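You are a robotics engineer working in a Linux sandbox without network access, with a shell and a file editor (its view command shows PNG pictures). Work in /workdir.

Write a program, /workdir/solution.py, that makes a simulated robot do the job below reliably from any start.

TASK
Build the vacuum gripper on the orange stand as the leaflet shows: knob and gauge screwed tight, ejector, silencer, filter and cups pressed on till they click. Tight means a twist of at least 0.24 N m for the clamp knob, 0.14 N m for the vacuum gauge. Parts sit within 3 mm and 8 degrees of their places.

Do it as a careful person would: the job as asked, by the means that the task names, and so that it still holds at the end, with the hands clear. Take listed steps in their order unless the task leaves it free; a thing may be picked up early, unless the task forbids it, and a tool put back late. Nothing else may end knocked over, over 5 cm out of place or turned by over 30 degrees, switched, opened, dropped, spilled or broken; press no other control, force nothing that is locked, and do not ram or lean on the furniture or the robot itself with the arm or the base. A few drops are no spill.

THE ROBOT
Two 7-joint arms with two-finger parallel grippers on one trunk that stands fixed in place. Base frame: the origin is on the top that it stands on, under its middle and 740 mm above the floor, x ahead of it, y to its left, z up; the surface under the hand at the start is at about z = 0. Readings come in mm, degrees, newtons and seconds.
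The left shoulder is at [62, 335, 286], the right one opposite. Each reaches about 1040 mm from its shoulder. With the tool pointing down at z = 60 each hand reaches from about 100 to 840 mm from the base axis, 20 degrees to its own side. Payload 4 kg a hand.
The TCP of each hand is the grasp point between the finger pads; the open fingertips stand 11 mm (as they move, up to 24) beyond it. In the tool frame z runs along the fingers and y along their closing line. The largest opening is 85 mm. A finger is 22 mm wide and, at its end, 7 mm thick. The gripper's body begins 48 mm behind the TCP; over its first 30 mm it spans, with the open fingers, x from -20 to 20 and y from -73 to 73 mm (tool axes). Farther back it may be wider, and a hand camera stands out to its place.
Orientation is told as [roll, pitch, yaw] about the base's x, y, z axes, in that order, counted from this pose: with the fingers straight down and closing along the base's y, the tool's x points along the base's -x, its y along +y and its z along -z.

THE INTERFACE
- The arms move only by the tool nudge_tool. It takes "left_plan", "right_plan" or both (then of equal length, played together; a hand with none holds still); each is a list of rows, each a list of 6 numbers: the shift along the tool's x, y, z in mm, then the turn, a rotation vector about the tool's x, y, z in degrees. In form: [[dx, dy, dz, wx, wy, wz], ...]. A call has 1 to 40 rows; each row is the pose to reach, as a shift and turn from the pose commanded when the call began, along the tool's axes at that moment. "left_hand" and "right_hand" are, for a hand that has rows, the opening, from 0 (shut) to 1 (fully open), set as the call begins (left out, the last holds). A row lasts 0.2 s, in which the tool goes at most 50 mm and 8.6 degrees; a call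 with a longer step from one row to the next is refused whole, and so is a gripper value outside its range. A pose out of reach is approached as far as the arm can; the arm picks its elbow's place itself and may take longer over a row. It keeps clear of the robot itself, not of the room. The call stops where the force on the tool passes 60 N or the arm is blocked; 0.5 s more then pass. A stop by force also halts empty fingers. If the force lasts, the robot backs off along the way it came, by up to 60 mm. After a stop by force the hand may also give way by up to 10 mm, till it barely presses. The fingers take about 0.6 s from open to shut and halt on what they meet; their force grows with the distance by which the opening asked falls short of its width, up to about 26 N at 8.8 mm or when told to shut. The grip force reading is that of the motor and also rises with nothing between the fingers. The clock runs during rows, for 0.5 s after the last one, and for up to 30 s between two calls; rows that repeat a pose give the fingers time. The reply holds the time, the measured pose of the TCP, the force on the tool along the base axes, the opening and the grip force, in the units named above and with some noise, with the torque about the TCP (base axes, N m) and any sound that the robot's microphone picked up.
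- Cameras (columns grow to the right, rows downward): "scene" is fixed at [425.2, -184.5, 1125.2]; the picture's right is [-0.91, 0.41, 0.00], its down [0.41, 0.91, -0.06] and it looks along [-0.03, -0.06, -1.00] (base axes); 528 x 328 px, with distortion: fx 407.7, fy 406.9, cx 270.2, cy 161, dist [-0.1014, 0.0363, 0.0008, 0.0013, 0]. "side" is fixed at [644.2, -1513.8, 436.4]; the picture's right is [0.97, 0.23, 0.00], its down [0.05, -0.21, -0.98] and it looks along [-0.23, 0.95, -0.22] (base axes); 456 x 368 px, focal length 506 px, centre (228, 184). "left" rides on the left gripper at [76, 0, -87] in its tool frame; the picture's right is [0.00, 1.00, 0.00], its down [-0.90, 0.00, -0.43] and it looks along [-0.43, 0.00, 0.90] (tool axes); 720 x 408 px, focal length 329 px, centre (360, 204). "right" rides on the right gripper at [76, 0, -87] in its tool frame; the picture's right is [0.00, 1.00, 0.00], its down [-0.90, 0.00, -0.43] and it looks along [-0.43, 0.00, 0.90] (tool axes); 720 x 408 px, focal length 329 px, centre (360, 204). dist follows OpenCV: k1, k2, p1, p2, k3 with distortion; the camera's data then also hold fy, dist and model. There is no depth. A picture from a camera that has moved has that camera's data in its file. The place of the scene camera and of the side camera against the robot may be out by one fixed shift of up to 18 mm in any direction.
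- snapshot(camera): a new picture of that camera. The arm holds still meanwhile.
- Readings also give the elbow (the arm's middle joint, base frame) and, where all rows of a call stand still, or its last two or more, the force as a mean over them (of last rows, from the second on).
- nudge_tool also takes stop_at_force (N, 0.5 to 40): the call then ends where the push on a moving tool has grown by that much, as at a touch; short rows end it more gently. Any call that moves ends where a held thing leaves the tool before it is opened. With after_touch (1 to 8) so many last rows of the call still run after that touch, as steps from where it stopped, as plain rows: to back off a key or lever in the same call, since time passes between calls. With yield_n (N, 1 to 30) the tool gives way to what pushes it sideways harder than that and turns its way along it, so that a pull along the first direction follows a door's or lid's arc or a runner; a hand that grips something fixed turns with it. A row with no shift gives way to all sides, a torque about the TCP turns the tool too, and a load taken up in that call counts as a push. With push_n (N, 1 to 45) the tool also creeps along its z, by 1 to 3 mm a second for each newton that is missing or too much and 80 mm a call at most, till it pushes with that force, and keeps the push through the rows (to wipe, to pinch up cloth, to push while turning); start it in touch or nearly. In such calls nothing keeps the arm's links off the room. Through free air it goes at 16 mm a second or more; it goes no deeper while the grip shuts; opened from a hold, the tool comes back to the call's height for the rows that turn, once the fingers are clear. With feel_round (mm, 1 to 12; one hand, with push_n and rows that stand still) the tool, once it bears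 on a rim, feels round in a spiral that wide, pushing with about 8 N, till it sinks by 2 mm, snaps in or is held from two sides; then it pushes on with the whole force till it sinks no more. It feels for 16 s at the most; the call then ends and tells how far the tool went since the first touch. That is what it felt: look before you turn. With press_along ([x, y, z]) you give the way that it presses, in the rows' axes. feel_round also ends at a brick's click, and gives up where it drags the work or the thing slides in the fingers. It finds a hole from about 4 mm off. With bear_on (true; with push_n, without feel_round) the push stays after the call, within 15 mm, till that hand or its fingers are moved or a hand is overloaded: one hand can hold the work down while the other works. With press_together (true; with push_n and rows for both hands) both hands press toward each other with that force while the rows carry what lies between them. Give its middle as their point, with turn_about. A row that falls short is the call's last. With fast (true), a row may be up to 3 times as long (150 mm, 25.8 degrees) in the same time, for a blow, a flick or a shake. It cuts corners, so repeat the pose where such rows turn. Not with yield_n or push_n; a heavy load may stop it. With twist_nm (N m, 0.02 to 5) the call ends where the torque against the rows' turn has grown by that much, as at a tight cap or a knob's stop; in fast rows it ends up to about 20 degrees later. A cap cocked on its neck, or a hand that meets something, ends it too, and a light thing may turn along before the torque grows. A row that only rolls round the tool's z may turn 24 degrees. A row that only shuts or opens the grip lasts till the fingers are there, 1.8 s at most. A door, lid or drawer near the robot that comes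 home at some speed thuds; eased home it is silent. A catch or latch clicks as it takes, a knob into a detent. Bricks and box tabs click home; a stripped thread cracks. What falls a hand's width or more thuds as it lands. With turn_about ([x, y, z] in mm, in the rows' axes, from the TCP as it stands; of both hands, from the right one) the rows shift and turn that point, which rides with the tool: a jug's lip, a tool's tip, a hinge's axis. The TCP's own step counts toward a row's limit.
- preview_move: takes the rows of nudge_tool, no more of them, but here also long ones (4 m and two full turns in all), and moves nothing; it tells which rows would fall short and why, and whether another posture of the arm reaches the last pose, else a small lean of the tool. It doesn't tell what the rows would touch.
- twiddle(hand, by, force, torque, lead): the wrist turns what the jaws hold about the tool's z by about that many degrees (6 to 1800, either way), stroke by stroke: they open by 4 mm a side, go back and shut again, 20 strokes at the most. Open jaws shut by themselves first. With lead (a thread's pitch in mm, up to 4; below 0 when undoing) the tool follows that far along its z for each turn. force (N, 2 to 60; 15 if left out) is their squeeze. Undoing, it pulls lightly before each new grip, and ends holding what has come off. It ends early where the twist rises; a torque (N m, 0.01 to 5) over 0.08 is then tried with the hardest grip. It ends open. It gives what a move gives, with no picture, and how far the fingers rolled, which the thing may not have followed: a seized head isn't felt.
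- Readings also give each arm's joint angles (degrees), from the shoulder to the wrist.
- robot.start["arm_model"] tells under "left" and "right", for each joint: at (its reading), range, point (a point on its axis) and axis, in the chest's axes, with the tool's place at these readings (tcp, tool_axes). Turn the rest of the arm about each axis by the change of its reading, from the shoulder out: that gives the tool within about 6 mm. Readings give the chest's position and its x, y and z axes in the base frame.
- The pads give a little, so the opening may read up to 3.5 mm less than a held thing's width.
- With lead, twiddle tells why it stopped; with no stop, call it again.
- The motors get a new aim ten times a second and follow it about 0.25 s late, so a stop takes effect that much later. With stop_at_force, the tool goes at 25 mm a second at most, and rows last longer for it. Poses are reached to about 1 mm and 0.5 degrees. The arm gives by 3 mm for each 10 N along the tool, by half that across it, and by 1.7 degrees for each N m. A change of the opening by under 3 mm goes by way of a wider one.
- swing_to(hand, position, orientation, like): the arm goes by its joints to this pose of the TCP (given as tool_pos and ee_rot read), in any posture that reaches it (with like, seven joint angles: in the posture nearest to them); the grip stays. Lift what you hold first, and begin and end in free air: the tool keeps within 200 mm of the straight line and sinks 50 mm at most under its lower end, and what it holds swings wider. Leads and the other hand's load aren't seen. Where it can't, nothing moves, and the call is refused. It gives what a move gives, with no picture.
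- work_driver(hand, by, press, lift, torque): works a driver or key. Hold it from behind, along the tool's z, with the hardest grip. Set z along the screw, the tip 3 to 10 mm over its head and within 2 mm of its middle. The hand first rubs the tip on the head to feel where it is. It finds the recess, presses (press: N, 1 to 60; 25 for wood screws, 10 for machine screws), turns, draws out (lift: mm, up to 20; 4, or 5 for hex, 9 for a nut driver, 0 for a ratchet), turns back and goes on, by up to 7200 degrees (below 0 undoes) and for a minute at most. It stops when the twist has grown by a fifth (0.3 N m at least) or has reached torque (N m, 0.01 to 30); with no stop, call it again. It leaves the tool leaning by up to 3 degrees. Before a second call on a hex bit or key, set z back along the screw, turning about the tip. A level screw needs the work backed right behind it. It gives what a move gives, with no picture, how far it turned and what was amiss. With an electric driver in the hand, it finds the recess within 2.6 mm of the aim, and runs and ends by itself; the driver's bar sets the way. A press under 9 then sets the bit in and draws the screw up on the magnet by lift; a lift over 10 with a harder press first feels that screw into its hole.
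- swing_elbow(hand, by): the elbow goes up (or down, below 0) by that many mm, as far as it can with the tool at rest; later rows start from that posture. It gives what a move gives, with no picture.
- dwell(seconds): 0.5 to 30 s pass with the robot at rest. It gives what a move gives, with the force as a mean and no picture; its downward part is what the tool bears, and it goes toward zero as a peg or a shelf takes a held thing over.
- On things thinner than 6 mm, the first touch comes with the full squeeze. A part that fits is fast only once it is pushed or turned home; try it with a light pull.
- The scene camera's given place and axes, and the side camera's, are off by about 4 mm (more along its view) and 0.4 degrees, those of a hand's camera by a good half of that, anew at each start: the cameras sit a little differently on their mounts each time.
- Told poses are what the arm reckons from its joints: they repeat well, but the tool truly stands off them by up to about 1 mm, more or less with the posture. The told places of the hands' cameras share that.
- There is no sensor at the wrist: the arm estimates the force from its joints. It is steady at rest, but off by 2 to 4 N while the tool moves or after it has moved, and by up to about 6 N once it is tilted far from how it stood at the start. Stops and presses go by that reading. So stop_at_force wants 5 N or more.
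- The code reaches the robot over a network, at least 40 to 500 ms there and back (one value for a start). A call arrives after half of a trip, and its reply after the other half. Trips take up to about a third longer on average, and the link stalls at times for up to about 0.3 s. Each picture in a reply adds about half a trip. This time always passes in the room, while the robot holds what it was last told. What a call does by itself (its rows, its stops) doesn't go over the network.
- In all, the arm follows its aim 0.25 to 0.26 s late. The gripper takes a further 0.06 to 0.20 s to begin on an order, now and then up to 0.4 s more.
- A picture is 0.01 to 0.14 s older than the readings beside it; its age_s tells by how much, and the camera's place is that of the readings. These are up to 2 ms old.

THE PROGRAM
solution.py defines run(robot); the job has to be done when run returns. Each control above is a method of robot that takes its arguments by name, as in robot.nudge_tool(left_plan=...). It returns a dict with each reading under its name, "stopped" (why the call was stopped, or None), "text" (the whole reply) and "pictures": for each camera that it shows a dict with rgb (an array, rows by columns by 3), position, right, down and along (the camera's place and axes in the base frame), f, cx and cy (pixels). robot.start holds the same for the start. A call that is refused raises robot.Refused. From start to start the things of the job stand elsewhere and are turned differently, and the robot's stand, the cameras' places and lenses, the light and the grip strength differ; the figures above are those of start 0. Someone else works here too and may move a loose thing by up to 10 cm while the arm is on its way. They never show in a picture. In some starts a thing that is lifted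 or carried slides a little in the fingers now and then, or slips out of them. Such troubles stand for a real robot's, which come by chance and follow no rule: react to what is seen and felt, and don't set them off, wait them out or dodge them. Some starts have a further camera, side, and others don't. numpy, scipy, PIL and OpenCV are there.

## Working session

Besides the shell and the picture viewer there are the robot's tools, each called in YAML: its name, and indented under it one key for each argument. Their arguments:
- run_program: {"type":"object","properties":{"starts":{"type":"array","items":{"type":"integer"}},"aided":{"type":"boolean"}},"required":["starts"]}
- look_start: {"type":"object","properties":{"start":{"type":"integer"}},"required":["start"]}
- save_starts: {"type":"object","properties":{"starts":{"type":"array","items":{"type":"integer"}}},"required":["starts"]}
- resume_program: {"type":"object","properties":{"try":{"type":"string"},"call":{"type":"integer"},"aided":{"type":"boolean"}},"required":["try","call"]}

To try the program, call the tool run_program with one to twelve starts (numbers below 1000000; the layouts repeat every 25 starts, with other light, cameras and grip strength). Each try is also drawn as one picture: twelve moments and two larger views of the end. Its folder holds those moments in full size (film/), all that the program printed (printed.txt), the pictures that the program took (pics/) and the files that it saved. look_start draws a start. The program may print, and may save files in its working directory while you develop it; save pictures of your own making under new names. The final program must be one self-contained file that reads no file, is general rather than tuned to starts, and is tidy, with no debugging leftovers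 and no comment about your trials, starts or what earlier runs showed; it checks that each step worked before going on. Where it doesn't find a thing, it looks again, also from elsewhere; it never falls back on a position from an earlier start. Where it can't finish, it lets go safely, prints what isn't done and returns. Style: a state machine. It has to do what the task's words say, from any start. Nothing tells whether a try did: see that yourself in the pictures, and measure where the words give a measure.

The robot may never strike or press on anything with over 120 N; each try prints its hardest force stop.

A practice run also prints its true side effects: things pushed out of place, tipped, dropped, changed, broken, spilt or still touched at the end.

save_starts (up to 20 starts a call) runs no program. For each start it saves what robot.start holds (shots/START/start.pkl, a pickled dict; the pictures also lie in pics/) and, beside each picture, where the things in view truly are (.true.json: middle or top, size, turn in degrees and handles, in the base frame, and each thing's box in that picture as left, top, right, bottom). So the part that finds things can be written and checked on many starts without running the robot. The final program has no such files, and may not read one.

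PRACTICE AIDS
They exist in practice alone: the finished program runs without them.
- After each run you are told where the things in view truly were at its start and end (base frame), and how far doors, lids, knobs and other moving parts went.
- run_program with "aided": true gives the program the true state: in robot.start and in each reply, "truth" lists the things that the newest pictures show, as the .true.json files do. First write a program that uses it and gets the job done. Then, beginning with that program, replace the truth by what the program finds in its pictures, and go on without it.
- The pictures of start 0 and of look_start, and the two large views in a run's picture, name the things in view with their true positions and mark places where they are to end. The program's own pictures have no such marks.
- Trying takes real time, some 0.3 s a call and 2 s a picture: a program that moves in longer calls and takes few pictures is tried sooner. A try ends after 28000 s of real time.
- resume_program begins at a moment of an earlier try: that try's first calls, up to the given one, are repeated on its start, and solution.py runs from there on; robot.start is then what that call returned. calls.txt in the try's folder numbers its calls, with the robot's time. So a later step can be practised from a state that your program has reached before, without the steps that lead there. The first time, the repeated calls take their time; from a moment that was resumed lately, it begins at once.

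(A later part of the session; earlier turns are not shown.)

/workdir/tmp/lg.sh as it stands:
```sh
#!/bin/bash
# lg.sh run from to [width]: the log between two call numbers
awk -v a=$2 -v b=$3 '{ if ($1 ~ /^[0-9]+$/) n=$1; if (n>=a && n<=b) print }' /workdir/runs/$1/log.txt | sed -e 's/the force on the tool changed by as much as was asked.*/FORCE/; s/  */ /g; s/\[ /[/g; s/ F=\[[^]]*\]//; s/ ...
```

run_program:
  starts: [1012,1013,1014,1015,1016,1017,1018,1019,1020,1021,1022,1023]

```text
start 1012: the program ran to its end; ended at 1137 s after 444 calls; force stops 0; side effects: none; picture: runs/034_start1012/film.png
truly, at the start (base frame, mm): adapter plate middle [386.0, 67.0, 6.0], turned -19.0 degrees; gripper frame middle [155.0, 145.0, 29.0], turned 177.0 degrees; washer middle [247.0, -207.0, 15.0], turned -107.0 degrees; stem sleeve middle [371.0, 181.0, 27.0], turned 179.0 degrees; stem sleeve middle [448.0, -145.0, 18.0], turned -136.0 degrees; stem sleeve middle [267.0, 7.0, 18.0], turned -89.0 degrees; stem sleeve middle [451.0, 359.0, 18.0], turned 143.0 degrees; clamp knob middle [193.0, -342.0, 8.0], turned 171.0 degrees; vacuum gauge middle [485.0, -549.0, 14.0], turned -149.0 degrees; ejector middle [389.0, -291.0, 26.0], turned -27.0 degrees; silencer middle [116.0, -406.0, 12.0], turned -128.0 degrees; air filter middle [566.0, -397.0, 16.0], turned -8.0 degrees; suction cup middle [318.0, -539.0, 14.0], turned 97.0 degrees; suction cup middle [405.0, -29.0, 14.0], turned 35.0 degrees; suction cup middle [289.0, -362.0, 14.0], turned 167.0 degrees; suction cup middle [518.0, -307.0, 14.0], turned -46.0 degrees
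truly, at the end (base frame, mm): adapter plate middle [352.0, -100.0, 46.0], turned -90.0 degrees; gripper frame middle [353.0, -100.0, 81.0], turned -90.0 degrees; washer middle [351.0, -100.0, 66.0], turned -106.0 degrees; stem sleeve middle [400.0, -187.0, 82.0], turned -1.0 degrees; stem sleeve middle [305.0, -188.0, 82.0], turned -136.0 degrees; stem sleeve middle [400.0, -12.0, 82.0], turned -90.0 degrees; stem sleeve middle [305.0, -12.0, 82.0], turned 8.0 degrees; clamp knob middle [352.0, -100.0, 76.0], turned -175.0 degrees; vacuum gauge middle [352.0, -158.0, 78.0], turned 22.0 degrees; ejector middle [353.0, -54.0, 81.0], turned -72.0 degrees; silencer middle [353.0, -54.0, 102.0], turned -128.0 degrees; air filter middle [353.0, -12.0, 80.0], turned 7.0 degrees; suction cup middle [401.0, -12.0, 114.0], turned -129.0 degrees; suction cup middle [400.0, -188.0, 114.0], turned -145.0 degrees; suction cup middle [305.0, -12.0, 114.0], turned 32.0 degrees; suction cup middle [304.0, -188.0, 114.0], turned 89.0 degrees
The adapter plate is on.
The gripper frame is on.
The washer is on.
The clamp knob is on.
The vacuum gauge is on.
The ejector is on.
The silencer is on.
The air filter is on.
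The stem sleeve is on.
The stem sleeve is on.
The stem sleeve is on.
The stem sleeve is on.
The suction cup is on.
The suction cup is on.
The suction cup is on.
The suction cup is on.
The vacuum gripper is built.

start 1013: the program ran to its end; ended at 1243 s after 504 calls; force stops 0; side effects: none; picture: runs/034_start1013/film.png
truly, at the start (base frame, mm): adapter plate middle [233.0, 237.0, 6.0], turned -23.0 degrees; gripper frame middle [494.0, 387.0, 29.0], turned -118.0 degrees; washer middle [196.0, 118.0, 15.0], turned -123.0 degrees; stem sleeve middle [635.0, 215.0, 18.0], turned -87.0 degrees; stem sleeve middle [443.0, 130.0, 18.0], turned -107.0 degrees; stem sleeve middle [675.0, 335.0, 18.0], turned -164.0 degrees; stem sleeve middle [433.0, 61.0, 18.0], turned -124.0 degrees; clamp knob middle [229.0, -177.0, 8.0], turned -108.0 degrees; vacuum gauge middle [350.0, -10.0, 14.0], turned 125.0 degrees; ejector middle [97.0, -241.0, 17.0], turned -158.0 degrees; silencer middle [375.0, 166.0, 12.0], turned -44.0 degrees; air filter middle [32.0, -126.0, 10.0], turned 112.0 degrees; suction cup middle [198.0, -231.0, 14.0], turned -28.0 degrees; suction cup middle [108.0, 78.0, 14.0], turned -149.0 degrees; suction cup middle [392.0, 31.0, 14.0], turned 39.0 degrees; suction cup middle [167.0, -6.0, 23.0], turned 69.0 degrees
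truly, at the end (base frame, mm): adapter plate middle [319.0, 105.0, 46.0], turned -135.0 degrees; gripper frame middle [320.0, 104.0, 81.0], turned -135.0 degrees; washer middle [320.0, 105.0, 66.0], turned -123.0 degrees; stem sleeve middle [415.0, 133.0, 82.0], turned 36.0 degrees; stem sleeve middle [291.0, 8.0, 82.0], turned 134.0 degrees; stem sleeve middle [348.0, 200.0, 82.0], turned -119.0 degrees; stem sleeve middle [223.0, 75.0, 82.0], turned 175.0 degrees; clamp knob middle [320.0, 105.0, 76.0], turned 113.0 degrees; vacuum gauge middle [279.0, 63.0, 78.0], turned 175.0 degrees; ejector middle [352.0, 137.0, 81.0], turned -24.0 degrees; silencer middle [352.0, 137.0, 102.0], turned -15.0 degrees; air filter middle [382.0, 167.0, 80.0], turned -74.0 degrees; suction cup middle [348.0, 200.0, 114.0], turned -163.0 degrees; suction cup middle [416.0, 133.0, 114.0], turned -44.0 degrees; suction cup middle [292.0, 8.0, 114.0], turned -141.0 degrees; suction cup middle [223.0, 76.0, 114.0], turned 69.0 degrees
The adapter plate is on.
The gripper frame is on.
grasp: the fingers shut to 0 mm, which is not the washer
The washer is on.
The clamp knob is on.
The vacuum gauge is on.
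The ejector is on.
The silencer is on.
The air filter is on.
The stem sleeve is on.
The stem sleeve is on.
The stem sleeve is on.
The stem sleeve is on.
The suction cup is on.
The suction cup is on.
The suction cup is on.
The suction cup is on.
The vacuum gripper is built.

start 1014: the program ran to its end; ended at 1258 s after 472 calls; force stops 0; side effects: none; picture: runs/034_start1014/film.png
truly, at the start (base frame, mm): adapter plate middle [186.0, 40.0, 6.0], turned -161.0 degrees; gripper frame middle [238.0, 211.0, 29.0], turned 74.0 degrees; washer middle [220.0, -171.0, 15.0], turned -105.0 degrees; stem sleeve middle [466.0, -50.0, 18.0], turned 70.0 degrees; stem sleeve middle [236.0, -7.0, 8.0], turned 27.0 degrees; stem sleeve middle [430.0, -171.0, 18.0], turned 40.0 degrees; stem sleeve middle [448.0, 297.0, 27.0], turned 139.0 degrees; clamp knob middle [345.0, -26.0, 8.0], turned -58.0 degrees; vacuum gauge middle [306.0, -383.0, 14.0], turned 131.0 degrees; ejector middle [258.0, -255.0, 17.0], turned -84.0 degrees; silencer middle [440.0, -525.0, 12.0], turned 122.0 degrees; air filter middle [311.0, -191.0, 16.0], turned 68.0 degrees; suction cup middle [86.0, -138.0, 14.0], turned 168.0 degrees; suction cup middle [282.0, -491.0, 14.0], turned 140.0 degrees; suction cup middle [512.0, -322.0, 14.0], turned 7.0 degrees; suction cup middle [380.0, -383.0, 23.0], turned -122.0 degrees
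truly, at the end (base frame, mm): adapter plate middle [353.0, -99.0, 46.0], turned -90.0 degrees; gripper frame middle [353.0, -100.0, 81.0], turned -90.0 degrees; washer middle [352.0, -101.0, 66.0], turned -105.0 degrees; stem sleeve middle [304.0, -187.0, 82.0], turned -65.0 degrees; stem sleeve middle [305.0, -12.0, 82.0], turned -172.0 degrees; stem sleeve middle [401.0, -12.0, 82.0], turned -109.0 degrees; stem sleeve middle [400.0, -188.0, 82.0], turned -9.0 degrees; clamp knob middle [352.0, -100.0, 76.0], turned -83.0 degrees; vacuum gauge middle [352.0, -158.0, 78.0], turned 136.0 degrees; ejector middle [353.0, -54.0, 81.0], turned -85.0 degrees; silencer middle [353.0, -54.0, 102.0], turned 122.0 degrees; air filter middle [353.0, -12.0, 80.0], turned -8.0 degrees; suction cup middle [401.0, -12.0, 114.0], turned -13.0 degrees; suction cup middle [305.0, -11.0, 114.0], turned 140.0 degrees; suction cup middle [400.0, -188.0, 114.0], turned -143.0 degrees; suction cup middle [304.0, -187.0, 114.0], turned 148.0 degrees
The adapter plate is on.
The gripper frame is on.
The washer is on.
The clamp knob is on.
The vacuum gauge is on.
The ejector is on.
The silencer is on.
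The air filter is on.
The stem sleeve is on.
The stem sleeve is on.
The stem sleeve is on.
The stem sleeve is on.
The suction cup is on.
The suction cup is on.
The suction cup is on.
The suction cup is on.
The vacuum gripper is built.

start 1015: the program ran to its end; ended at 1464 s after 528 calls; force stops 0; side effects: none; picture: runs/034_start1015/film.png
truly, at the start (base frame, mm): adapter plate middle [329.0, -51.0, 6.0], turned 138.0 degrees; gripper frame middle [182.0, 123.0, 29.0], turned -126.0 degrees; washer middle [287.0, -290.0, 15.0], turned -58.0 degrees; stem sleeve middle [497.0, 228.0, 18.0], turned -27.0 degrees; stem sleeve middle [436.0, 303.0, 18.0], turned -109.0 degrees; stem sleeve middle [355.0, -302.0, 18.0], turned -116.0 degrees; stem sleeve middle [413.0, 184.0, 27.0], turned 54.0 degrees; clamp knob middle [312.0, -125.0, 8.0], turned -13.0 degrees; vacuum gauge middle [508.0, -421.0, 14.0], turned 6.0 degrees; ejector middle [432.0, -91.0, 17.0], turned -157.0 degrees; silencer middle [207.0, -168.0, 12.0], turned 31.0 degrees; air filter middle [225.0, -226.0, 16.0], turned 49.0 degrees; suction cup middle [434.0, -400.0, 23.0], turned 7.0 degrees; suction cup middle [443.0, -284.0, 14.0], turned -20.0 degrees; suction cup middle [452.0, -230.0, 14.0], turned -87.0 degrees; suction cup middle [254.0, -378.0, 14.0], turned 16.0 degrees
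truly, at the end (base frame, mm): adapter plate middle [353.0, -200.0, 46.0], turned -90.0 degrees; gripper frame middle [353.0, -200.0, 81.0], turned -90.0 degrees; washer middle [352.0, -200.0, 66.0], turned -18.0 degrees; stem sleeve middle [305.0, -113.0, 82.0], turned -27.0 degrees; stem sleeve middle [400.0, -113.0, 82.0], turned 57.0 degrees; stem sleeve middle [400.0, -288.0, 82.0], turned 139.0 degrees; stem sleeve middle [305.0, -288.0, 82.0], turned 172.0 degrees; clamp knob middle [352.0, -200.0, 76.0], turned 2.0 degrees; vacuum gauge middle [353.0, -258.0, 78.0], turned 173.0 degrees; ejector middle [353.0, -154.0, 81.0], turned -140.0 degrees; silencer middle [353.0, -154.0, 102.0], turned 31.0 degrees; air filter middle [352.0, -112.0, 80.0], turned 49.0 degrees; suction cup middle [400.0, -112.0, 114.0], turned 7.0 degrees; suction cup middle [401.0, -288.0, 114.0], turned -110.0 degrees; suction cup middle [305.0, -288.0, 114.0], turned -87.0 degrees; suction cup middle [304.0, -112.0, 114.0], turned -165.0 degrees
grasp: the fingers shut to 0 mm, which is not the washer
carry: the suction cup has slipped out of the fingers
The adapter plate is on.
The gripper frame is on.
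The washer is on.
The clamp knob is on.
The vacuum gauge is on.
The ejector is on.
The silencer is on.
The air filter is on.
The stem sleeve is on.
The stem sleeve is on.
The stem sleeve is on.
The stem sleeve is on.
The suction cup is on.
The suction cup is on.
The suction cup is on.
The suction cup is on.
The vacuum gripper is built.

start 1016: the program ran to its end; ended at 1273 s after 498 calls; force stops 0; side effects: none; picture: runs/034_start1016/film.png
truly, at the start (base frame, mm): adapter plate middle [258.0, 225.0, 6.0], turned -107.0 degrees; gripper frame middle [364.0, 330.0, 29.0], turned 158.0 degrees; washer middle [203.0, 82.0, 15.0], turned -124.0 degrees; stem sleeve middle [502.0, 443.0, 18.0], turned -146.0 degrees; stem sleeve middle [413.0, 171.0, 18.0], turned -94.0 degrees; stem sleeve middle [342.0, 173.0, 18.0], turned 25.0 degrees; stem sleeve middle [660.0, 216.0, 18.0], turned -60.0 degrees; clamp knob middle [255.0, -148.0, 8.0], turned -18.0 degrees; vacuum gauge middle [111.0, 57.0, 14.0], turned 170.0 degrees; ejector middle [378.0, 60.0, 17.0], turned 148.0 degrees; silencer middle [71.0, -68.0, 12.0], turned 103.0 degrees; air filter middle [91.0, -110.0, 25.0], turned 106.0 degrees; suction cup middle [242.0, 139.0, 14.0], turned -156.0 degrees; suction cup middle [144.0, -18.0, 14.0], turned -9.0 degrees; suction cup middle [87.0, 124.0, 14.0], turned -166.0 degrees; suction cup middle [227.0, -302.0, 14.0], turned -61.0 degrees
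truly, at the end (base frame, mm): adapter plate middle [320.0, 105.0, 46.0], turned -135.0 degrees; gripper frame middle [320.0, 104.0, 81.0], turned -134.0 degrees; washer middle [320.0, 105.0, 66.0], turned -93.0 degrees; stem sleeve middle [415.0, 134.0, 82.0], turned -25.0 degrees; stem sleeve middle [292.0, 9.0, 82.0], turned 11.0 degrees; stem sleeve middle [224.0, 75.0, 82.0], turned -35.0 degrees; stem sleeve middle [347.0, 201.0, 82.0], turned -64.0 degrees; clamp knob middle [320.0, 105.0, 76.0], turned -34.0 degrees; vacuum gauge middle [279.0, 63.0, 78.0], turned 80.0 degrees; ejector middle [352.0, 137.0, 81.0], turned 118.0 degrees; silencer middle [352.0, 137.0, 102.0], turned 105.0 degrees; air filter middle [381.0, 167.0, 80.0], turned 17.0 degrees; suction cup middle [292.0, 8.0, 114.0], turned -125.0 degrees; suction cup middle [416.0, 134.0, 114.0], turned -68.0 degrees; suction cup middle [224.0, 75.0, 114.0], turned -165.0 degrees; suction cup middle [347.0, 201.0, 114.0], turned 179.0 degrees
The adapter plate is on.
The gripper frame is on.
The washer is on.
The clamp knob is on.
approach: the vacuum gauge isn't as it was
The vacuum gauge is on.
The ejector is on.
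The silencer is on.
The air filter is on.
The stem sleeve is on.
The stem sleeve is on.
The stem sleeve is on.
The stem sleeve is on.
The suction cup is on.
The suction cup is on.
The suction cup is on.
The suction cup is on.
The vacuum gripper is built.

start 1017: the program ran to its end; ended at 1573 s after 613 calls; force stops 0; side effects: none; picture: runs/034_start1017/film.png
truly, at the start (base frame, mm): adapter plate middle [268.0, 43.0, 6.0], turned 151.0 degrees; gripper frame middle [254.0, 198.0, 29.0], turned -17.0 degrees; washer middle [242.0, -154.0, 15.0], turned -76.0 degrees; stem sleeve middle [449.0, 295.0, 18.0], turned -54.0 degrees; stem sleeve middle [463.0, 41.0, 8.0], turned -143.0 degrees; stem sleeve middle [416.0, -44.0, 18.0], turned 90.0 degrees; stem sleeve middle [386.0, 10.0, 18.0], turned 55.0 degrees; clamp knob middle [226.0, -317.0, 8.0], turned 111.0 degrees; vacuum gauge middle [208.0, -475.0, 14.0], turned -159.0 degrees; ejector middle [326.0, -488.0, 17.0], turned -155.0 degrees; silencer middle [162.0, -305.0, 12.0], turned 157.0 degrees; air filter middle [613.0, -296.0, 16.0], turned 6.0 degrees; suction cup middle [162.0, -193.0, 14.0], turned -117.0 degrees; suction cup middle [319.0, -206.0, 14.0], turned 161.0 degrees; suction cup middle [252.0, -44.0, 14.0], turned -56.0 degrees; suction cup middle [420.0, -193.0, 14.0], turned 111.0 degrees
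truly, at the end (base frame, mm): gripper frame middle [352.0, -100.0, 81.0], turned -90.0 degrees; washer middle [352.0, -100.0, 66.0], turned -75.0 degrees; stem sleeve middle [304.0, -187.0, 82.0], turned 95.0 degrees; stem sleeve middle [401.0, -12.0, 82.0], turned 52.0 degrees; stem sleeve middle [305.0, -13.0, 82.0], turned 173.0 degrees; stem sleeve middle [399.0, -188.0, 82.0], turned -126.0 degrees; clamp knob middle [352.0, -100.0, 76.0], turned 109.0 degrees; vacuum gauge middle [352.0, -158.0, 78.0], turned -152.0 degrees; ejector middle [352.0, -54.0, 81.0], turned -148.0 degrees; silencer middle [352.0, -54.0, 102.0], turned 156.0 degrees; air filter middle [352.0, -12.0, 80.0], turned 13.0 degrees; suction cup middle [400.0, -12.0, 114.0], turned 47.0 degrees; suction cup middle [304.0, -12.0, 114.0], turned 12.0 degrees; suction cup middle [304.0, -188.0, 114.0], turned -176.0 degrees; suction cup middle [400.0, -188.0, 114.0], turned -70.0 degrees
The adapter plate is on.
The gripper frame is on.
grasp: the washer has slipped out of the fingers
The washer is on.
The clamp knob is on.
The vacuum gauge is on.
carry: the ejector has slipped out of the fingers
The ejector is on.
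The silencer is on.
The air filter is on.
The stem sleeve is on.
carry: the stem sleeve has slipped out of the fingers
The stem sleeve is on.
The stem sleeve is on.
The stem sleeve is on.
The suction cup is on.
The suction cup is on.
The suction cup is on.
The suction cup is on.
The vacuum gripper is built.

start 1018: the program ran to its end; ended at 1181 s after 481 calls; force stops 0; side effects: none; picture: runs/034_start1018/film.png
truly, at the start (base frame, mm): adapter plate middle [307.0, -217.0, 6.0], turned 66.0 degrees; gripper frame middle [444.0, 356.0, 29.0], turned -30.0 degrees; washer middle [202.0, 158.0, 15.0], turned -118.0 degrees; stem sleeve middle [425.0, 169.0, 18.0], turned 78.0 degrees; stem sleeve middle [241.0, 272.0, 18.0], turned -143.0 degrees; stem sleeve middle [652.0, 277.0, 18.0], turned -156.0 degrees; stem sleeve middle [290.0, 140.0, 26.0], turned -85.0 degrees; clamp knob middle [81.0, 93.0, 8.0], turned 75.0 degrees; vacuum gauge middle [125.0, -68.0, 23.0], turned -67.0 degrees; ejector middle [343.0, -15.0, 17.0], turned 54.0 degrees; silencer middle [157.0, 79.0, 12.0], turned 69.0 degrees; air filter middle [285.0, -27.0, 16.0], turned 75.0 degrees; suction cup middle [382.0, 42.0, 14.0], turned -137.0 degrees; suction cup middle [429.0, 96.0, 14.0], turned -32.0 degrees; suction cup middle [257.0, 102.0, 22.0], turned -131.0 degrees; suction cup middle [22.0, -93.0, 14.0], turned 102.0 degrees
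truly, at the end (base frame, mm): adapter plate middle [320.0, 105.0, 46.0], turned -135.0 degrees; gripper frame middle [320.0, 105.0, 81.0], turned -135.0 degrees; washer middle [320.0, 105.0, 66.0], turned -118.0 degrees; stem sleeve middle [224.0, 77.0, 82.0], turned -10.0 degrees; stem sleeve middle [416.0, 133.0, 82.0], turned 38.0 degrees; stem sleeve middle [348.0, 200.0, 82.0], turned 24.0 degrees; stem sleeve middle [291.0, 9.0, 82.0], turned -173.0 degrees; clamp knob middle [320.0, 105.0, 76.0], turned 59.0 degrees; vacuum gauge middle [279.0, 64.0, 78.0], turned -21.0 degrees; ejector middle [353.0, 137.0, 81.0], turned 54.0 degrees; silencer middle [353.0, 137.0, 102.0], turned 69.0 degrees; air filter middle [382.0, 167.0, 80.0], turned 120.0 degrees; suction cup middle [416.0, 133.0, 114.0], turned 58.0 degrees; suction cup middle [292.0, 9.0, 114.0], turned 148.0 degrees; suction cup middle [224.0, 77.0, 114.0], turned -102.0 degrees; suction cup middle [348.0, 201.0, 114.0], turned -59.0 degrees
The adapter plate is on.
The gripper frame is on.
The washer is on.
The clamp knob is on.
The vacuum gauge is on.
The ejector is on.
The silencer is on.
The air filter is on.
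The stem sleeve is on.
The stem sleeve is on.
The stem sleeve is on.
The stem sleeve is on.
The suction cup is on.
The suction cup is on.
The suction cup is on.
The suction cup is on.
The vacuum gripper is built.

start 1019: the program ran to its end; ended at 1144 s after 412 calls; force stops 0; side effects: none; picture: runs/034_start1019/film.png
truly, at the start (base frame, mm): adapter plate middle [441.0, -267.0, 6.0], turned -131.0 degrees; gripper frame middle [195.0, 125.0, 29.0], turned 60.0 degrees; washer middle [235.0, -266.0, 15.0], turned -127.0 degrees; stem sleeve middle [371.0, -41.0, 18.0], turned 19.0 degrees; stem sleeve middle [294.0, -39.0, 18.0], turned -76.0 degrees; stem sleeve middle [326.0, 193.0, 18.0], turned -54.0 degrees; stem sleeve middle [182.0, -173.0, 18.0], turned -147.0 degrees; clamp knob middle [247.0, -510.0, 8.0], turned 124.0 degrees; vacuum gauge middle [139.0, -376.0, 14.0], turned 123.0 degrees; ejector middle [359.0, -251.0, 26.0], turned -146.0 degrees; silencer middle [247.0, -348.0, 12.0], turned -122.0 degrees; air filter middle [466.0, -339.0, 16.0], turned -34.0 degrees; suction cup middle [588.0, -464.0, 14.0], turned 91.0 degrees; suction cup middle [360.0, -523.0, 23.0], turned -122.0 degrees; suction cup middle [500.0, -584.0, 14.0], turned 41.0 degrees; suction cup middle [346.0, -418.0, 23.0], turned -146.0 degrees
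truly, at the end (base frame, mm): adapter plate middle [351.0, -200.0, 46.0], turned -90.0 degrees; gripper frame middle [353.0, -200.0, 81.0], turned -90.0 degrees; washer middle [352.0, -200.0, 66.0], turned -127.0 degrees; stem sleeve middle [305.0, -287.0, 82.0], turned -42.0 degrees; stem sleeve middle [400.0, -287.0, 82.0], turned 103.0 degrees; stem sleeve middle [400.0, -112.0, 82.0], turned 126.0 degrees; stem sleeve middle [305.0, -112.0, 82.0], turned 78.0 degrees; clamp knob middle [352.0, -200.0, 76.0], turned 87.0 degrees; vacuum gauge middle [352.0, -258.0, 78.0], turned -84.0 degrees; ejector middle [353.0, -154.0, 81.0], turned 148.0 degrees; silencer middle [353.0, -154.0, 102.0], turned -123.0 degrees; air filter middle [353.0, -112.0, 80.0], turned -19.0 degrees; suction cup middle [305.0, -112.0, 114.0], turned 151.0 degrees; suction cup middle [400.0, -288.0, 114.0], turned 73.0 degrees; suction cup middle [304.0, -288.0, 114.0], turned -18.0 degrees; suction cup middle [401.0, -112.0, 114.0], turned 34.0 degrees
The adapter plate is on.
The gripper frame is on.
The washer is on.
The clamp knob is on.
The vacuum gauge is on.
The ejector is on.
The silencer is on.
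The air filter is on.
The stem sleeve is on.
The stem sleeve is on.
The stem sleeve is on.
The stem sleeve is on.
The suction cup is on.
The suction cup is on.
The suction cup is on.
The suction cup is on.
The vacuum gripper is built.

start 1020: the program ran to its end; ended at 992 s after 384 calls; force stops 0; side effects: none; picture: runs/034_start1020/film.png
truly, at the start (base frame, mm): adapter plate middle [286.0, -281.0, 6.0], turned 47.0 degrees; gripper frame middle [125.0, -120.0, 29.0], turned -152.0 degrees; washer middle [375.0, -334.0, 15.0], turned -43.0 degrees; stem sleeve middle [215.0, 6.0, 18.0], turned 125.0 degrees; stem sleeve middle [232.0, 186.0, 18.0], turned -138.0 degrees; stem sleeve middle [375.0, -15.0, 18.0], turned -156.0 degrees; stem sleeve middle [378.0, -253.0, 18.0], turned -111.0 degrees; clamp knob middle [445.0, -90.0, 8.0], turned -83.0 degrees; vacuum gauge middle [395.0, -421.0, 14.0], turned -62.0 degrees; ejector middle [632.0, -569.0, 17.0], turned -82.0 degrees; silencer middle [546.0, -522.0, 12.0], turned -128.0 degrees; air filter middle [537.0, -190.0, 16.0], turned 14.0 degrees; suction cup middle [454.0, -342.0, 14.0], turned -39.0 degrees; suction cup middle [300.0, -208.0, 14.0], turned 149.0 degrees; suction cup middle [608.0, -237.0, 14.0], turned 143.0 degrees; suction cup middle [547.0, -451.0, 14.0], turned -99.0 degrees
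truly, at the end (base frame, mm): adapter plate middle [390.0, -176.0, 46.0], turned -45.0 degrees; gripper frame middle [391.0, -176.0, 81.0], turned -45.0 degrees; washer middle [391.0, -176.0, 66.0], turned -43.0 degrees; stem sleeve middle [362.0, -80.0, 82.0], turned -40.0 degrees; stem sleeve middle [295.0, -147.0, 82.0], turned -108.0 degrees; stem sleeve middle [486.0, -205.0, 82.0], turned 144.0 degrees; stem sleeve middle [419.0, -271.0, 82.0], turned 53.0 degrees; clamp knob middle [390.0, -175.0, 76.0], turned -102.0 degrees; vacuum gauge middle [431.0, -217.0, 78.0], turned 108.0 degrees; ejector middle [358.0, -143.0, 81.0], turned -82.0 degrees; silencer middle [358.0, -143.0, 102.0], turned -128.0 degrees; air filter middle [328.0, -113.0, 80.0], turned 73.0 degrees; suction cup middle [294.0, -147.0, 114.0], turned 66.0 degrees; suction cup middle [419.0, -272.0, 114.0], turned 58.0 degrees; suction cup middle [363.0, -79.0, 114.0], turned 53.0 degrees; suction cup middle [487.0, -204.0, 114.0], turned 141.0 degrees
The adapter plate is on.
The gripper frame is on.
The washer is on.
The clamp knob is on.
The vacuum gauge is on.
The ejector is on.
The silencer is on.
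The air filter is on.
The stem sleeve is on.
The stem sleeve is on.
The stem sleeve is on.
The stem sleeve is on.
The suction cup is on.
The suction cup is on.
The suction cup is on.
The suction cup is on.
The vacuum gripper is built.

start 1021: the program ran to its end; ended at 1466 s after 554 calls; force stops 0; side effects: none; picture: runs/034_start1021/film.png
truly, at the start (base frame, mm): adapter plate middle [248.0, -434.0, 6.0], turned 161.0 degrees; gripper frame middle [161.0, 131.0, 29.0], turned -159.0 degrees; washer middle [256.0, -170.0, 15.0], turned -98.0 degrees; stem sleeve middle [446.0, -39.0, 18.0], turned -170.0 degrees; stem sleeve middle [443.0, 48.0, 27.0], turned 174.0 degrees; stem sleeve middle [382.0, 401.0, 18.0], turned -21.0 degrees; stem sleeve middle [365.0, 304.0, 18.0], turned -127.0 degrees; clamp knob middle [349.0, -9.0, 8.0], turned -78.0 degrees; vacuum gauge middle [164.0, -331.0, 14.0], turned 179.0 degrees; ejector middle [162.0, -28.0, 17.0], turned -39.0 degrees; silencer middle [487.0, -410.0, 12.0], turned 168.0 degrees; air filter middle [501.0, -355.0, 16.0], turned -27.0 degrees; suction cup middle [391.0, -63.0, 22.0], turned -96.0 degrees; suction cup middle [556.0, -424.0, 14.0], turned 6.0 degrees; suction cup middle [170.0, -233.0, 14.0], turned -25.0 degrees; suction cup middle [331.0, -504.0, 14.0], turned 173.0 degrees
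truly, at the end (base frame, mm): adapter plate middle [352.0, -100.0, 46.0], turned -90.0 degrees; gripper frame middle [352.0, -100.0, 81.0], turned -90.0 degrees; washer middle [351.0, -100.0, 66.0], turned -99.0 degrees; stem sleeve middle [401.0, -187.0, 82.0], turned -19.0 degrees; stem sleeve middle [304.0, -13.0, 82.0], turned -37.0 degrees; stem sleeve middle [399.0, -12.0, 82.0], turned 144.0 degrees; stem sleeve middle [305.0, -188.0, 82.0], turned -172.0 degrees; clamp knob middle [352.0, -100.0, 76.0], turned -93.0 degrees; vacuum gauge middle [353.0, -158.0, 78.0], turned -101.0 degrees; ejector middle [352.0, -54.0, 81.0], turned -38.0 degrees; silencer middle [352.0, -54.0, 102.0], turned 170.0 degrees; air filter middle [352.0, -12.0, 80.0], turned -12.0 degrees; suction cup middle [401.0, -188.0, 114.0], turned 115.0 degrees; suction cup middle [305.0, -188.0, 114.0], turned 141.0 degrees; suction cup middle [304.0, -12.0, 114.0], turned -164.0 degrees; suction cup middle [400.0, -12.0, 114.0], turned -52.0 degrees
grasp: the fingers shut to 0 mm, which is not the clamp knob
carry: the adapter plate has slipped out of the fingers
The adapter plate is on.
The gripper frame is on.
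The washer is on.
The clamp knob is on.
The vacuum gauge is on.
The ejector is on.
The silencer is on.
The air filter is on.
The stem sleeve is on.
The stem sleeve is on.
The stem sleeve is on.
approach: the stem sleeve isn't as it was
verify: the stem sleeve isn't at its place
The stem sleeve is on.
The suction cup is on.
The suction cup is on.
The suction cup is on.
The suction cup isn't home yet.
The suction cup is on.
The vacuum gripper is built.

start 1022: the program ran to its end; ended at 1101 s after 443 calls; force stops 0; side effects: none; picture: runs/034_start1022/film.png
truly, at the start (base frame, mm): adapter plate middle [246.0, -85.0, 6.0], turned -85.0 degrees; gripper frame middle [223.0, 242.0, 29.0], turned 83.0 degrees; washer middle [245.0, -189.0, 15.0], turned -65.0 degrees; stem sleeve middle [428.0, -22.0, 18.0], turned -42.0 degrees; stem sleeve middle [446.0, -122.0, 18.0], turned 20.0 degrees; stem sleeve middle [354.0, -185.0, 18.0], turned -96.0 degrees; stem sleeve middle [388.0, 5.0, 18.0], turned -30.0 degrees; clamp knob middle [321.0, -542.0, 8.0], turned 109.0 degrees; vacuum gauge middle [490.0, -419.0, 14.0], turned -99.0 degrees; ejector middle [461.0, -204.0, 17.0], turned 46.0 degrees; silencer middle [447.0, 23.0, 12.0], turned -44.0 degrees; air filter middle [307.0, -206.0, 16.0], turned 133.0 degrees; suction cup middle [170.0, -59.0, 14.0], turned 172.0 degrees; suction cup middle [288.0, -260.0, 14.0], turned -95.0 degrees; suction cup middle [247.0, -365.0, 14.0], turned 84.0 degrees; suction cup middle [537.0, -284.0, 14.0], turned 64.0 degrees
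truly, at the end (base frame, mm): adapter plate middle [352.0, -100.0, 46.0], turned -90.0 degrees; gripper frame middle [353.0, -100.0, 81.0], turned -90.0 degrees; washer middle [352.0, -100.0, 66.0], turned -65.0 degrees; stem sleeve middle [305.0, -12.0, 82.0], turned -101.0 degrees; stem sleeve middle [304.0, -187.0, 82.0], turned 20.0 degrees; stem sleeve middle [401.0, -12.0, 82.0], turned 38.0 degrees; stem sleeve middle [400.0, -188.0, 82.0], turned -121.0 degrees; clamp knob middle [352.0, -100.0, 76.0], turned 92.0 degrees; vacuum gauge middle [352.0, -158.0, 78.0], turned 36.0 degrees; ejector middle [353.0, -54.0, 81.0], turned 45.0 degrees; silencer middle [353.0, -54.0, 102.0], turned -45.0 degrees; air filter middle [353.0, -12.0, 80.0], turned 132.0 degrees; suction cup middle [401.0, -12.0, 114.0], turned 7.0 degrees; suction cup middle [304.0, -187.0, 114.0], turned -96.0 degrees; suction cup middle [400.0, -188.0, 114.0], turned 84.0 degrees; suction cup middle [305.0, -11.0, 114.0], turned 64.0 degrees
The adapter plate is on.
The gripper frame is on.
The washer is on.
The clamp knob is on.
The vacuum gauge is on.
The ejector is on.
The silencer is on.
The air filter is on.
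The stem sleeve is on.
The stem sleeve is on.
The stem sleeve is on.
The stem sleeve is on.
The suction cup is on.
The suction cup is on.
The suction cup is on.
The suction cup is on.
The vacuum gripper is built.

start 1023: the program ran to its end; ended at 1458 s after 513 calls; force stops 0; side effects: none; picture: runs/034_start1023/film.png
truly, at the start (base frame, mm): adapter plate middle [357.0, -53.0, 6.0], turned 70.0 degrees; gripper frame middle [213.0, 177.0, 29.0], turned 74.0 degrees; washer middle [149.0, -184.0, 15.0], turned -72.0 degrees; stem sleeve middle [285.0, -70.0, 18.0], turned 96.0 degrees; stem sleeve middle [582.0, 142.0, 18.0], turned -10.0 degrees; stem sleeve middle [478.0, 252.0, 18.0], turned 115.0 degrees; stem sleeve middle [267.0, -12.0, 18.0], turned -62.0 degrees; clamp knob middle [66.0, -156.0, 8.0], turned 131.0 degrees; vacuum gauge middle [141.0, -286.0, 14.0], turned 67.0 degrees; ejector middle [359.0, -557.0, 17.0], turned 20.0 degrees; silencer middle [400.0, -177.0, 12.0], turned 48.0 degrees; air filter middle [374.0, -158.0, 10.0], turned -99.0 degrees; suction cup middle [195.0, -410.0, 14.0], turned 132.0 degrees; suction cup middle [356.0, -249.0, 14.0], turned 154.0 degrees; suction cup middle [221.0, -70.0, 14.0], turned 162.0 degrees; suction cup middle [430.0, -423.0, 14.0], turned 60.0 degrees
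truly, at the end (base frame, mm): adapter plate middle [302.0, -151.0, 46.0], turned -90.0 degrees; gripper frame middle [303.0, -150.0, 81.0], turned -90.0 degrees; washer middle [302.0, -150.0, 66.0], turned -72.0 degrees; stem sleeve middle [351.0, -62.0, 82.0], turned -23.0 degrees; stem sleeve middle [255.0, -62.0, 82.0], turned 80.0 degrees; stem sleeve middle [254.0, -237.0, 82.0], turned 114.0 degrees; stem sleeve middle [350.0, -237.0, 82.0], turned 89.0 degrees; clamp knob middle [302.0, -150.0, 76.0], turned 113.0 degrees; vacuum gauge middle [302.0, -208.0, 78.0], turned 176.0 degrees; ejector middle [303.0, -104.0, 81.0], turned 20.0 degrees; silencer middle [303.0, -104.0, 102.0], turned 48.0 degrees; air filter middle [303.0, -62.0, 80.0], turned -165.0 degrees; suction cup middle [255.0, -61.0, 114.0], turned -124.0 degrees; suction cup middle [350.0, -238.0, 114.0], turned -56.0 degrees; suction cup middle [254.0, -237.0, 114.0], turned 26.0 degrees; suction cup middle [351.0, -62.0, 114.0], turned 60.0 degrees
approach: the adapter plate isn't as it was
The adapter plate is on.
The gripper frame is on.
The washer is on.
The clamp knob is on.
The vacuum gauge is on.
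The ejector is on.
The silencer is on.
The air filter is on.
The stem sleeve is on.
The stem sleeve is on.
The stem sleeve is on.
The stem sleeve is on.
The suction cup is on.
The suction cup is on.
The suction cup is on.
The suction cup is on.
The vacuum gripper is built.
```

```bash
cd /workdir/tmp && cp -r ../src src_034 && python3 rep.py 034 | grep -v "feel\|^034" | cut -c1-120 | head -60; grep -n "isn't at its place" ../runs/034_start1021/log.txt | head -1; n=$(awk '{ if ($1 ~ /^[0-9]+$/) n=$1; if (/isn.t at its place/) {print n; exit} }' ../runs/034_start1021/log.txt); ./lg.sh 034_start1021 $((n-22)) $n 250
```

```text
     124 grasp: the fingers shut to 0 mm, which is not the washer
     231 SLID ejector [11.1 -0. 1. -0. -1. 0. ]
     286 SLID air filter [ -1.1 0.1 3.1 0. -12.1 0.1]
     304 carry: REFUSED
     233 SLID vacuum gauge [ 1.7 -0.2 -0.5 -0. -5.6 -0. ]
     138 grasp: the fingers shut to 0 mm, which is not the washer
     173 carry: the suction cup has slipped out of the fingers
     309 SLID ejector [ 4.3 -0. -3.2 -0. -4.5 0. ]
     495 carry: REFUSED
     192 approach: the vacuum gauge isn't as it was
     169 grasp: the washer has slipped out of the fingers
     284 heard thud | stopped (right hand): the held thing left 
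     284 carry: the ejector has slipped out of the fingers
     419 carry: the stem sleeve has slipped out of the fingers
     426 search: REFUSED
     132 SLID clamp knob [ 0.1 0.1 0.5 -0. 4.1 0. ]
     51 grasp: the fingers shut to 0 mm, which is not the clamp knob
     90 carry: REFUSED
     108 carry: the adapter plate has slipped out of the fingers
     269 approach: REFUSED
     364 approach: the stem sleeve isn't as it was
     398 verify: the stem sleeve isn't at its place
     542 PRINT The suction cup isn't home yet.
     121 approach: the adapter plate isn't as it was
630:   TROUBLE the stem sleeve isn't at its place
 376 swing r p=[440.5 -286.6 129.5] r=[0. 0.7 106.9] w=56 [7. 24. 0. 114. 1. 42. -81.] 
 377 swing r p=[443. 44.4 153.3] r=[0. 0. 105.1] w=56 [45. 38. 1. 81. -1. 61. -118.] 
 378 nudge r p=[443.5 43.7 103.9] r=[0. -0.1 105. ] w=56 
 379 picture 73 right approach
== choose (step 11, call 379)
 plan right sleeve[442 53 18]q0.56 slant 0 open 32 gap 10 -> step cpu 0.2
== grasp (step 11, call 379)
 380 nudge r {'right_hand': 0.38} p=[441.8 53.5 90.7] r=[0. -0.1 105. ] w=32 
 381 nudge r {'stop_at_force': 8} p=[441.9 52.5 40.1] r=[0. -0.1 105. ] w=32 
 382 nudge r {'right_hand': 0} p=[442. 52.6 40.4] r=[0. -0.1 105. ] w=16.7 
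 383 nudge r p=[442. 53.1 52. ] r=[0. -0.1 105. ] w=16.7 
== carry (step 11, call 383)
 384 nudge r p=[441.6 52.5 102.5] r=[0. -0.1 105. ] w=16.7 
 385 swing r p=[302.6 -12.1 199.1] r=[0.2 0.2 105.5] w=16.7 [53. 19. 1. 104. -0. 57. -127.] 
 386 nudge r p=[303.1 -12.3 158.7] r=[0. -0.1 105.5] w=16.7 
== align (step 11, call 386)
 387 picture 74 right align
 388 nudge r p=[303.3 -12. 153.6] r=[0. -0.1 105.5] w=16.7 
 hold [0.1 0. 0.1 -0. -0. 0. ] seat [303.7 -11.9 63.7] -89.6
== insert (step 11, call 388)
 389 nudge r {'stop_at_force': 8} p=[303.2 -12.2 141.5] r=[0. -0.1 105.5] w=16.7 stopped in row 7 (right hand): FORCE
 390 picture 75 right insert
 391 nudge r {'right_hand': 0.34} p=[303.2 -12.1 141.5] r=[0. -0.1 105.5] w=29.2 
 height 37.78457574430982 clicked False
== verify (step 11, call 391)
 392 nudge r p=[303.1 -12.2 178.2] r=[0. -0.1 105.5] w=29.2 
 393 nudge r {'right_hand': 0.66} p=[303. -12.2 178. ] r=[0. -0.1 105.5] w=56 
 394 picture 76 right verify
 measure stem sleeve share 0.19 height 0.5
 395 swing r p=[303.6 -11.9 192.7] r=[0.1 0.2 35.4] w=56 [50. 20. -4. 105. 1. 55. 162.] 
 396 picture 77 right verify
 measure stem sleeve share 0.26 height -2.4
 397 swing r p=[303.5 -12.1 192.6] r=[-0.1 0. 175.8] w=56 [52. 20. -1. 105. 0. 55. -57.] 
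 398 picture 78 right verify
 measure stem sleeve share 0.20 height 9.8
 TROUBLE the stem sleeve isn't at its place
 PRINT verify: the stem sleeve isn't at its place
== recover (step 11, call 398)
```

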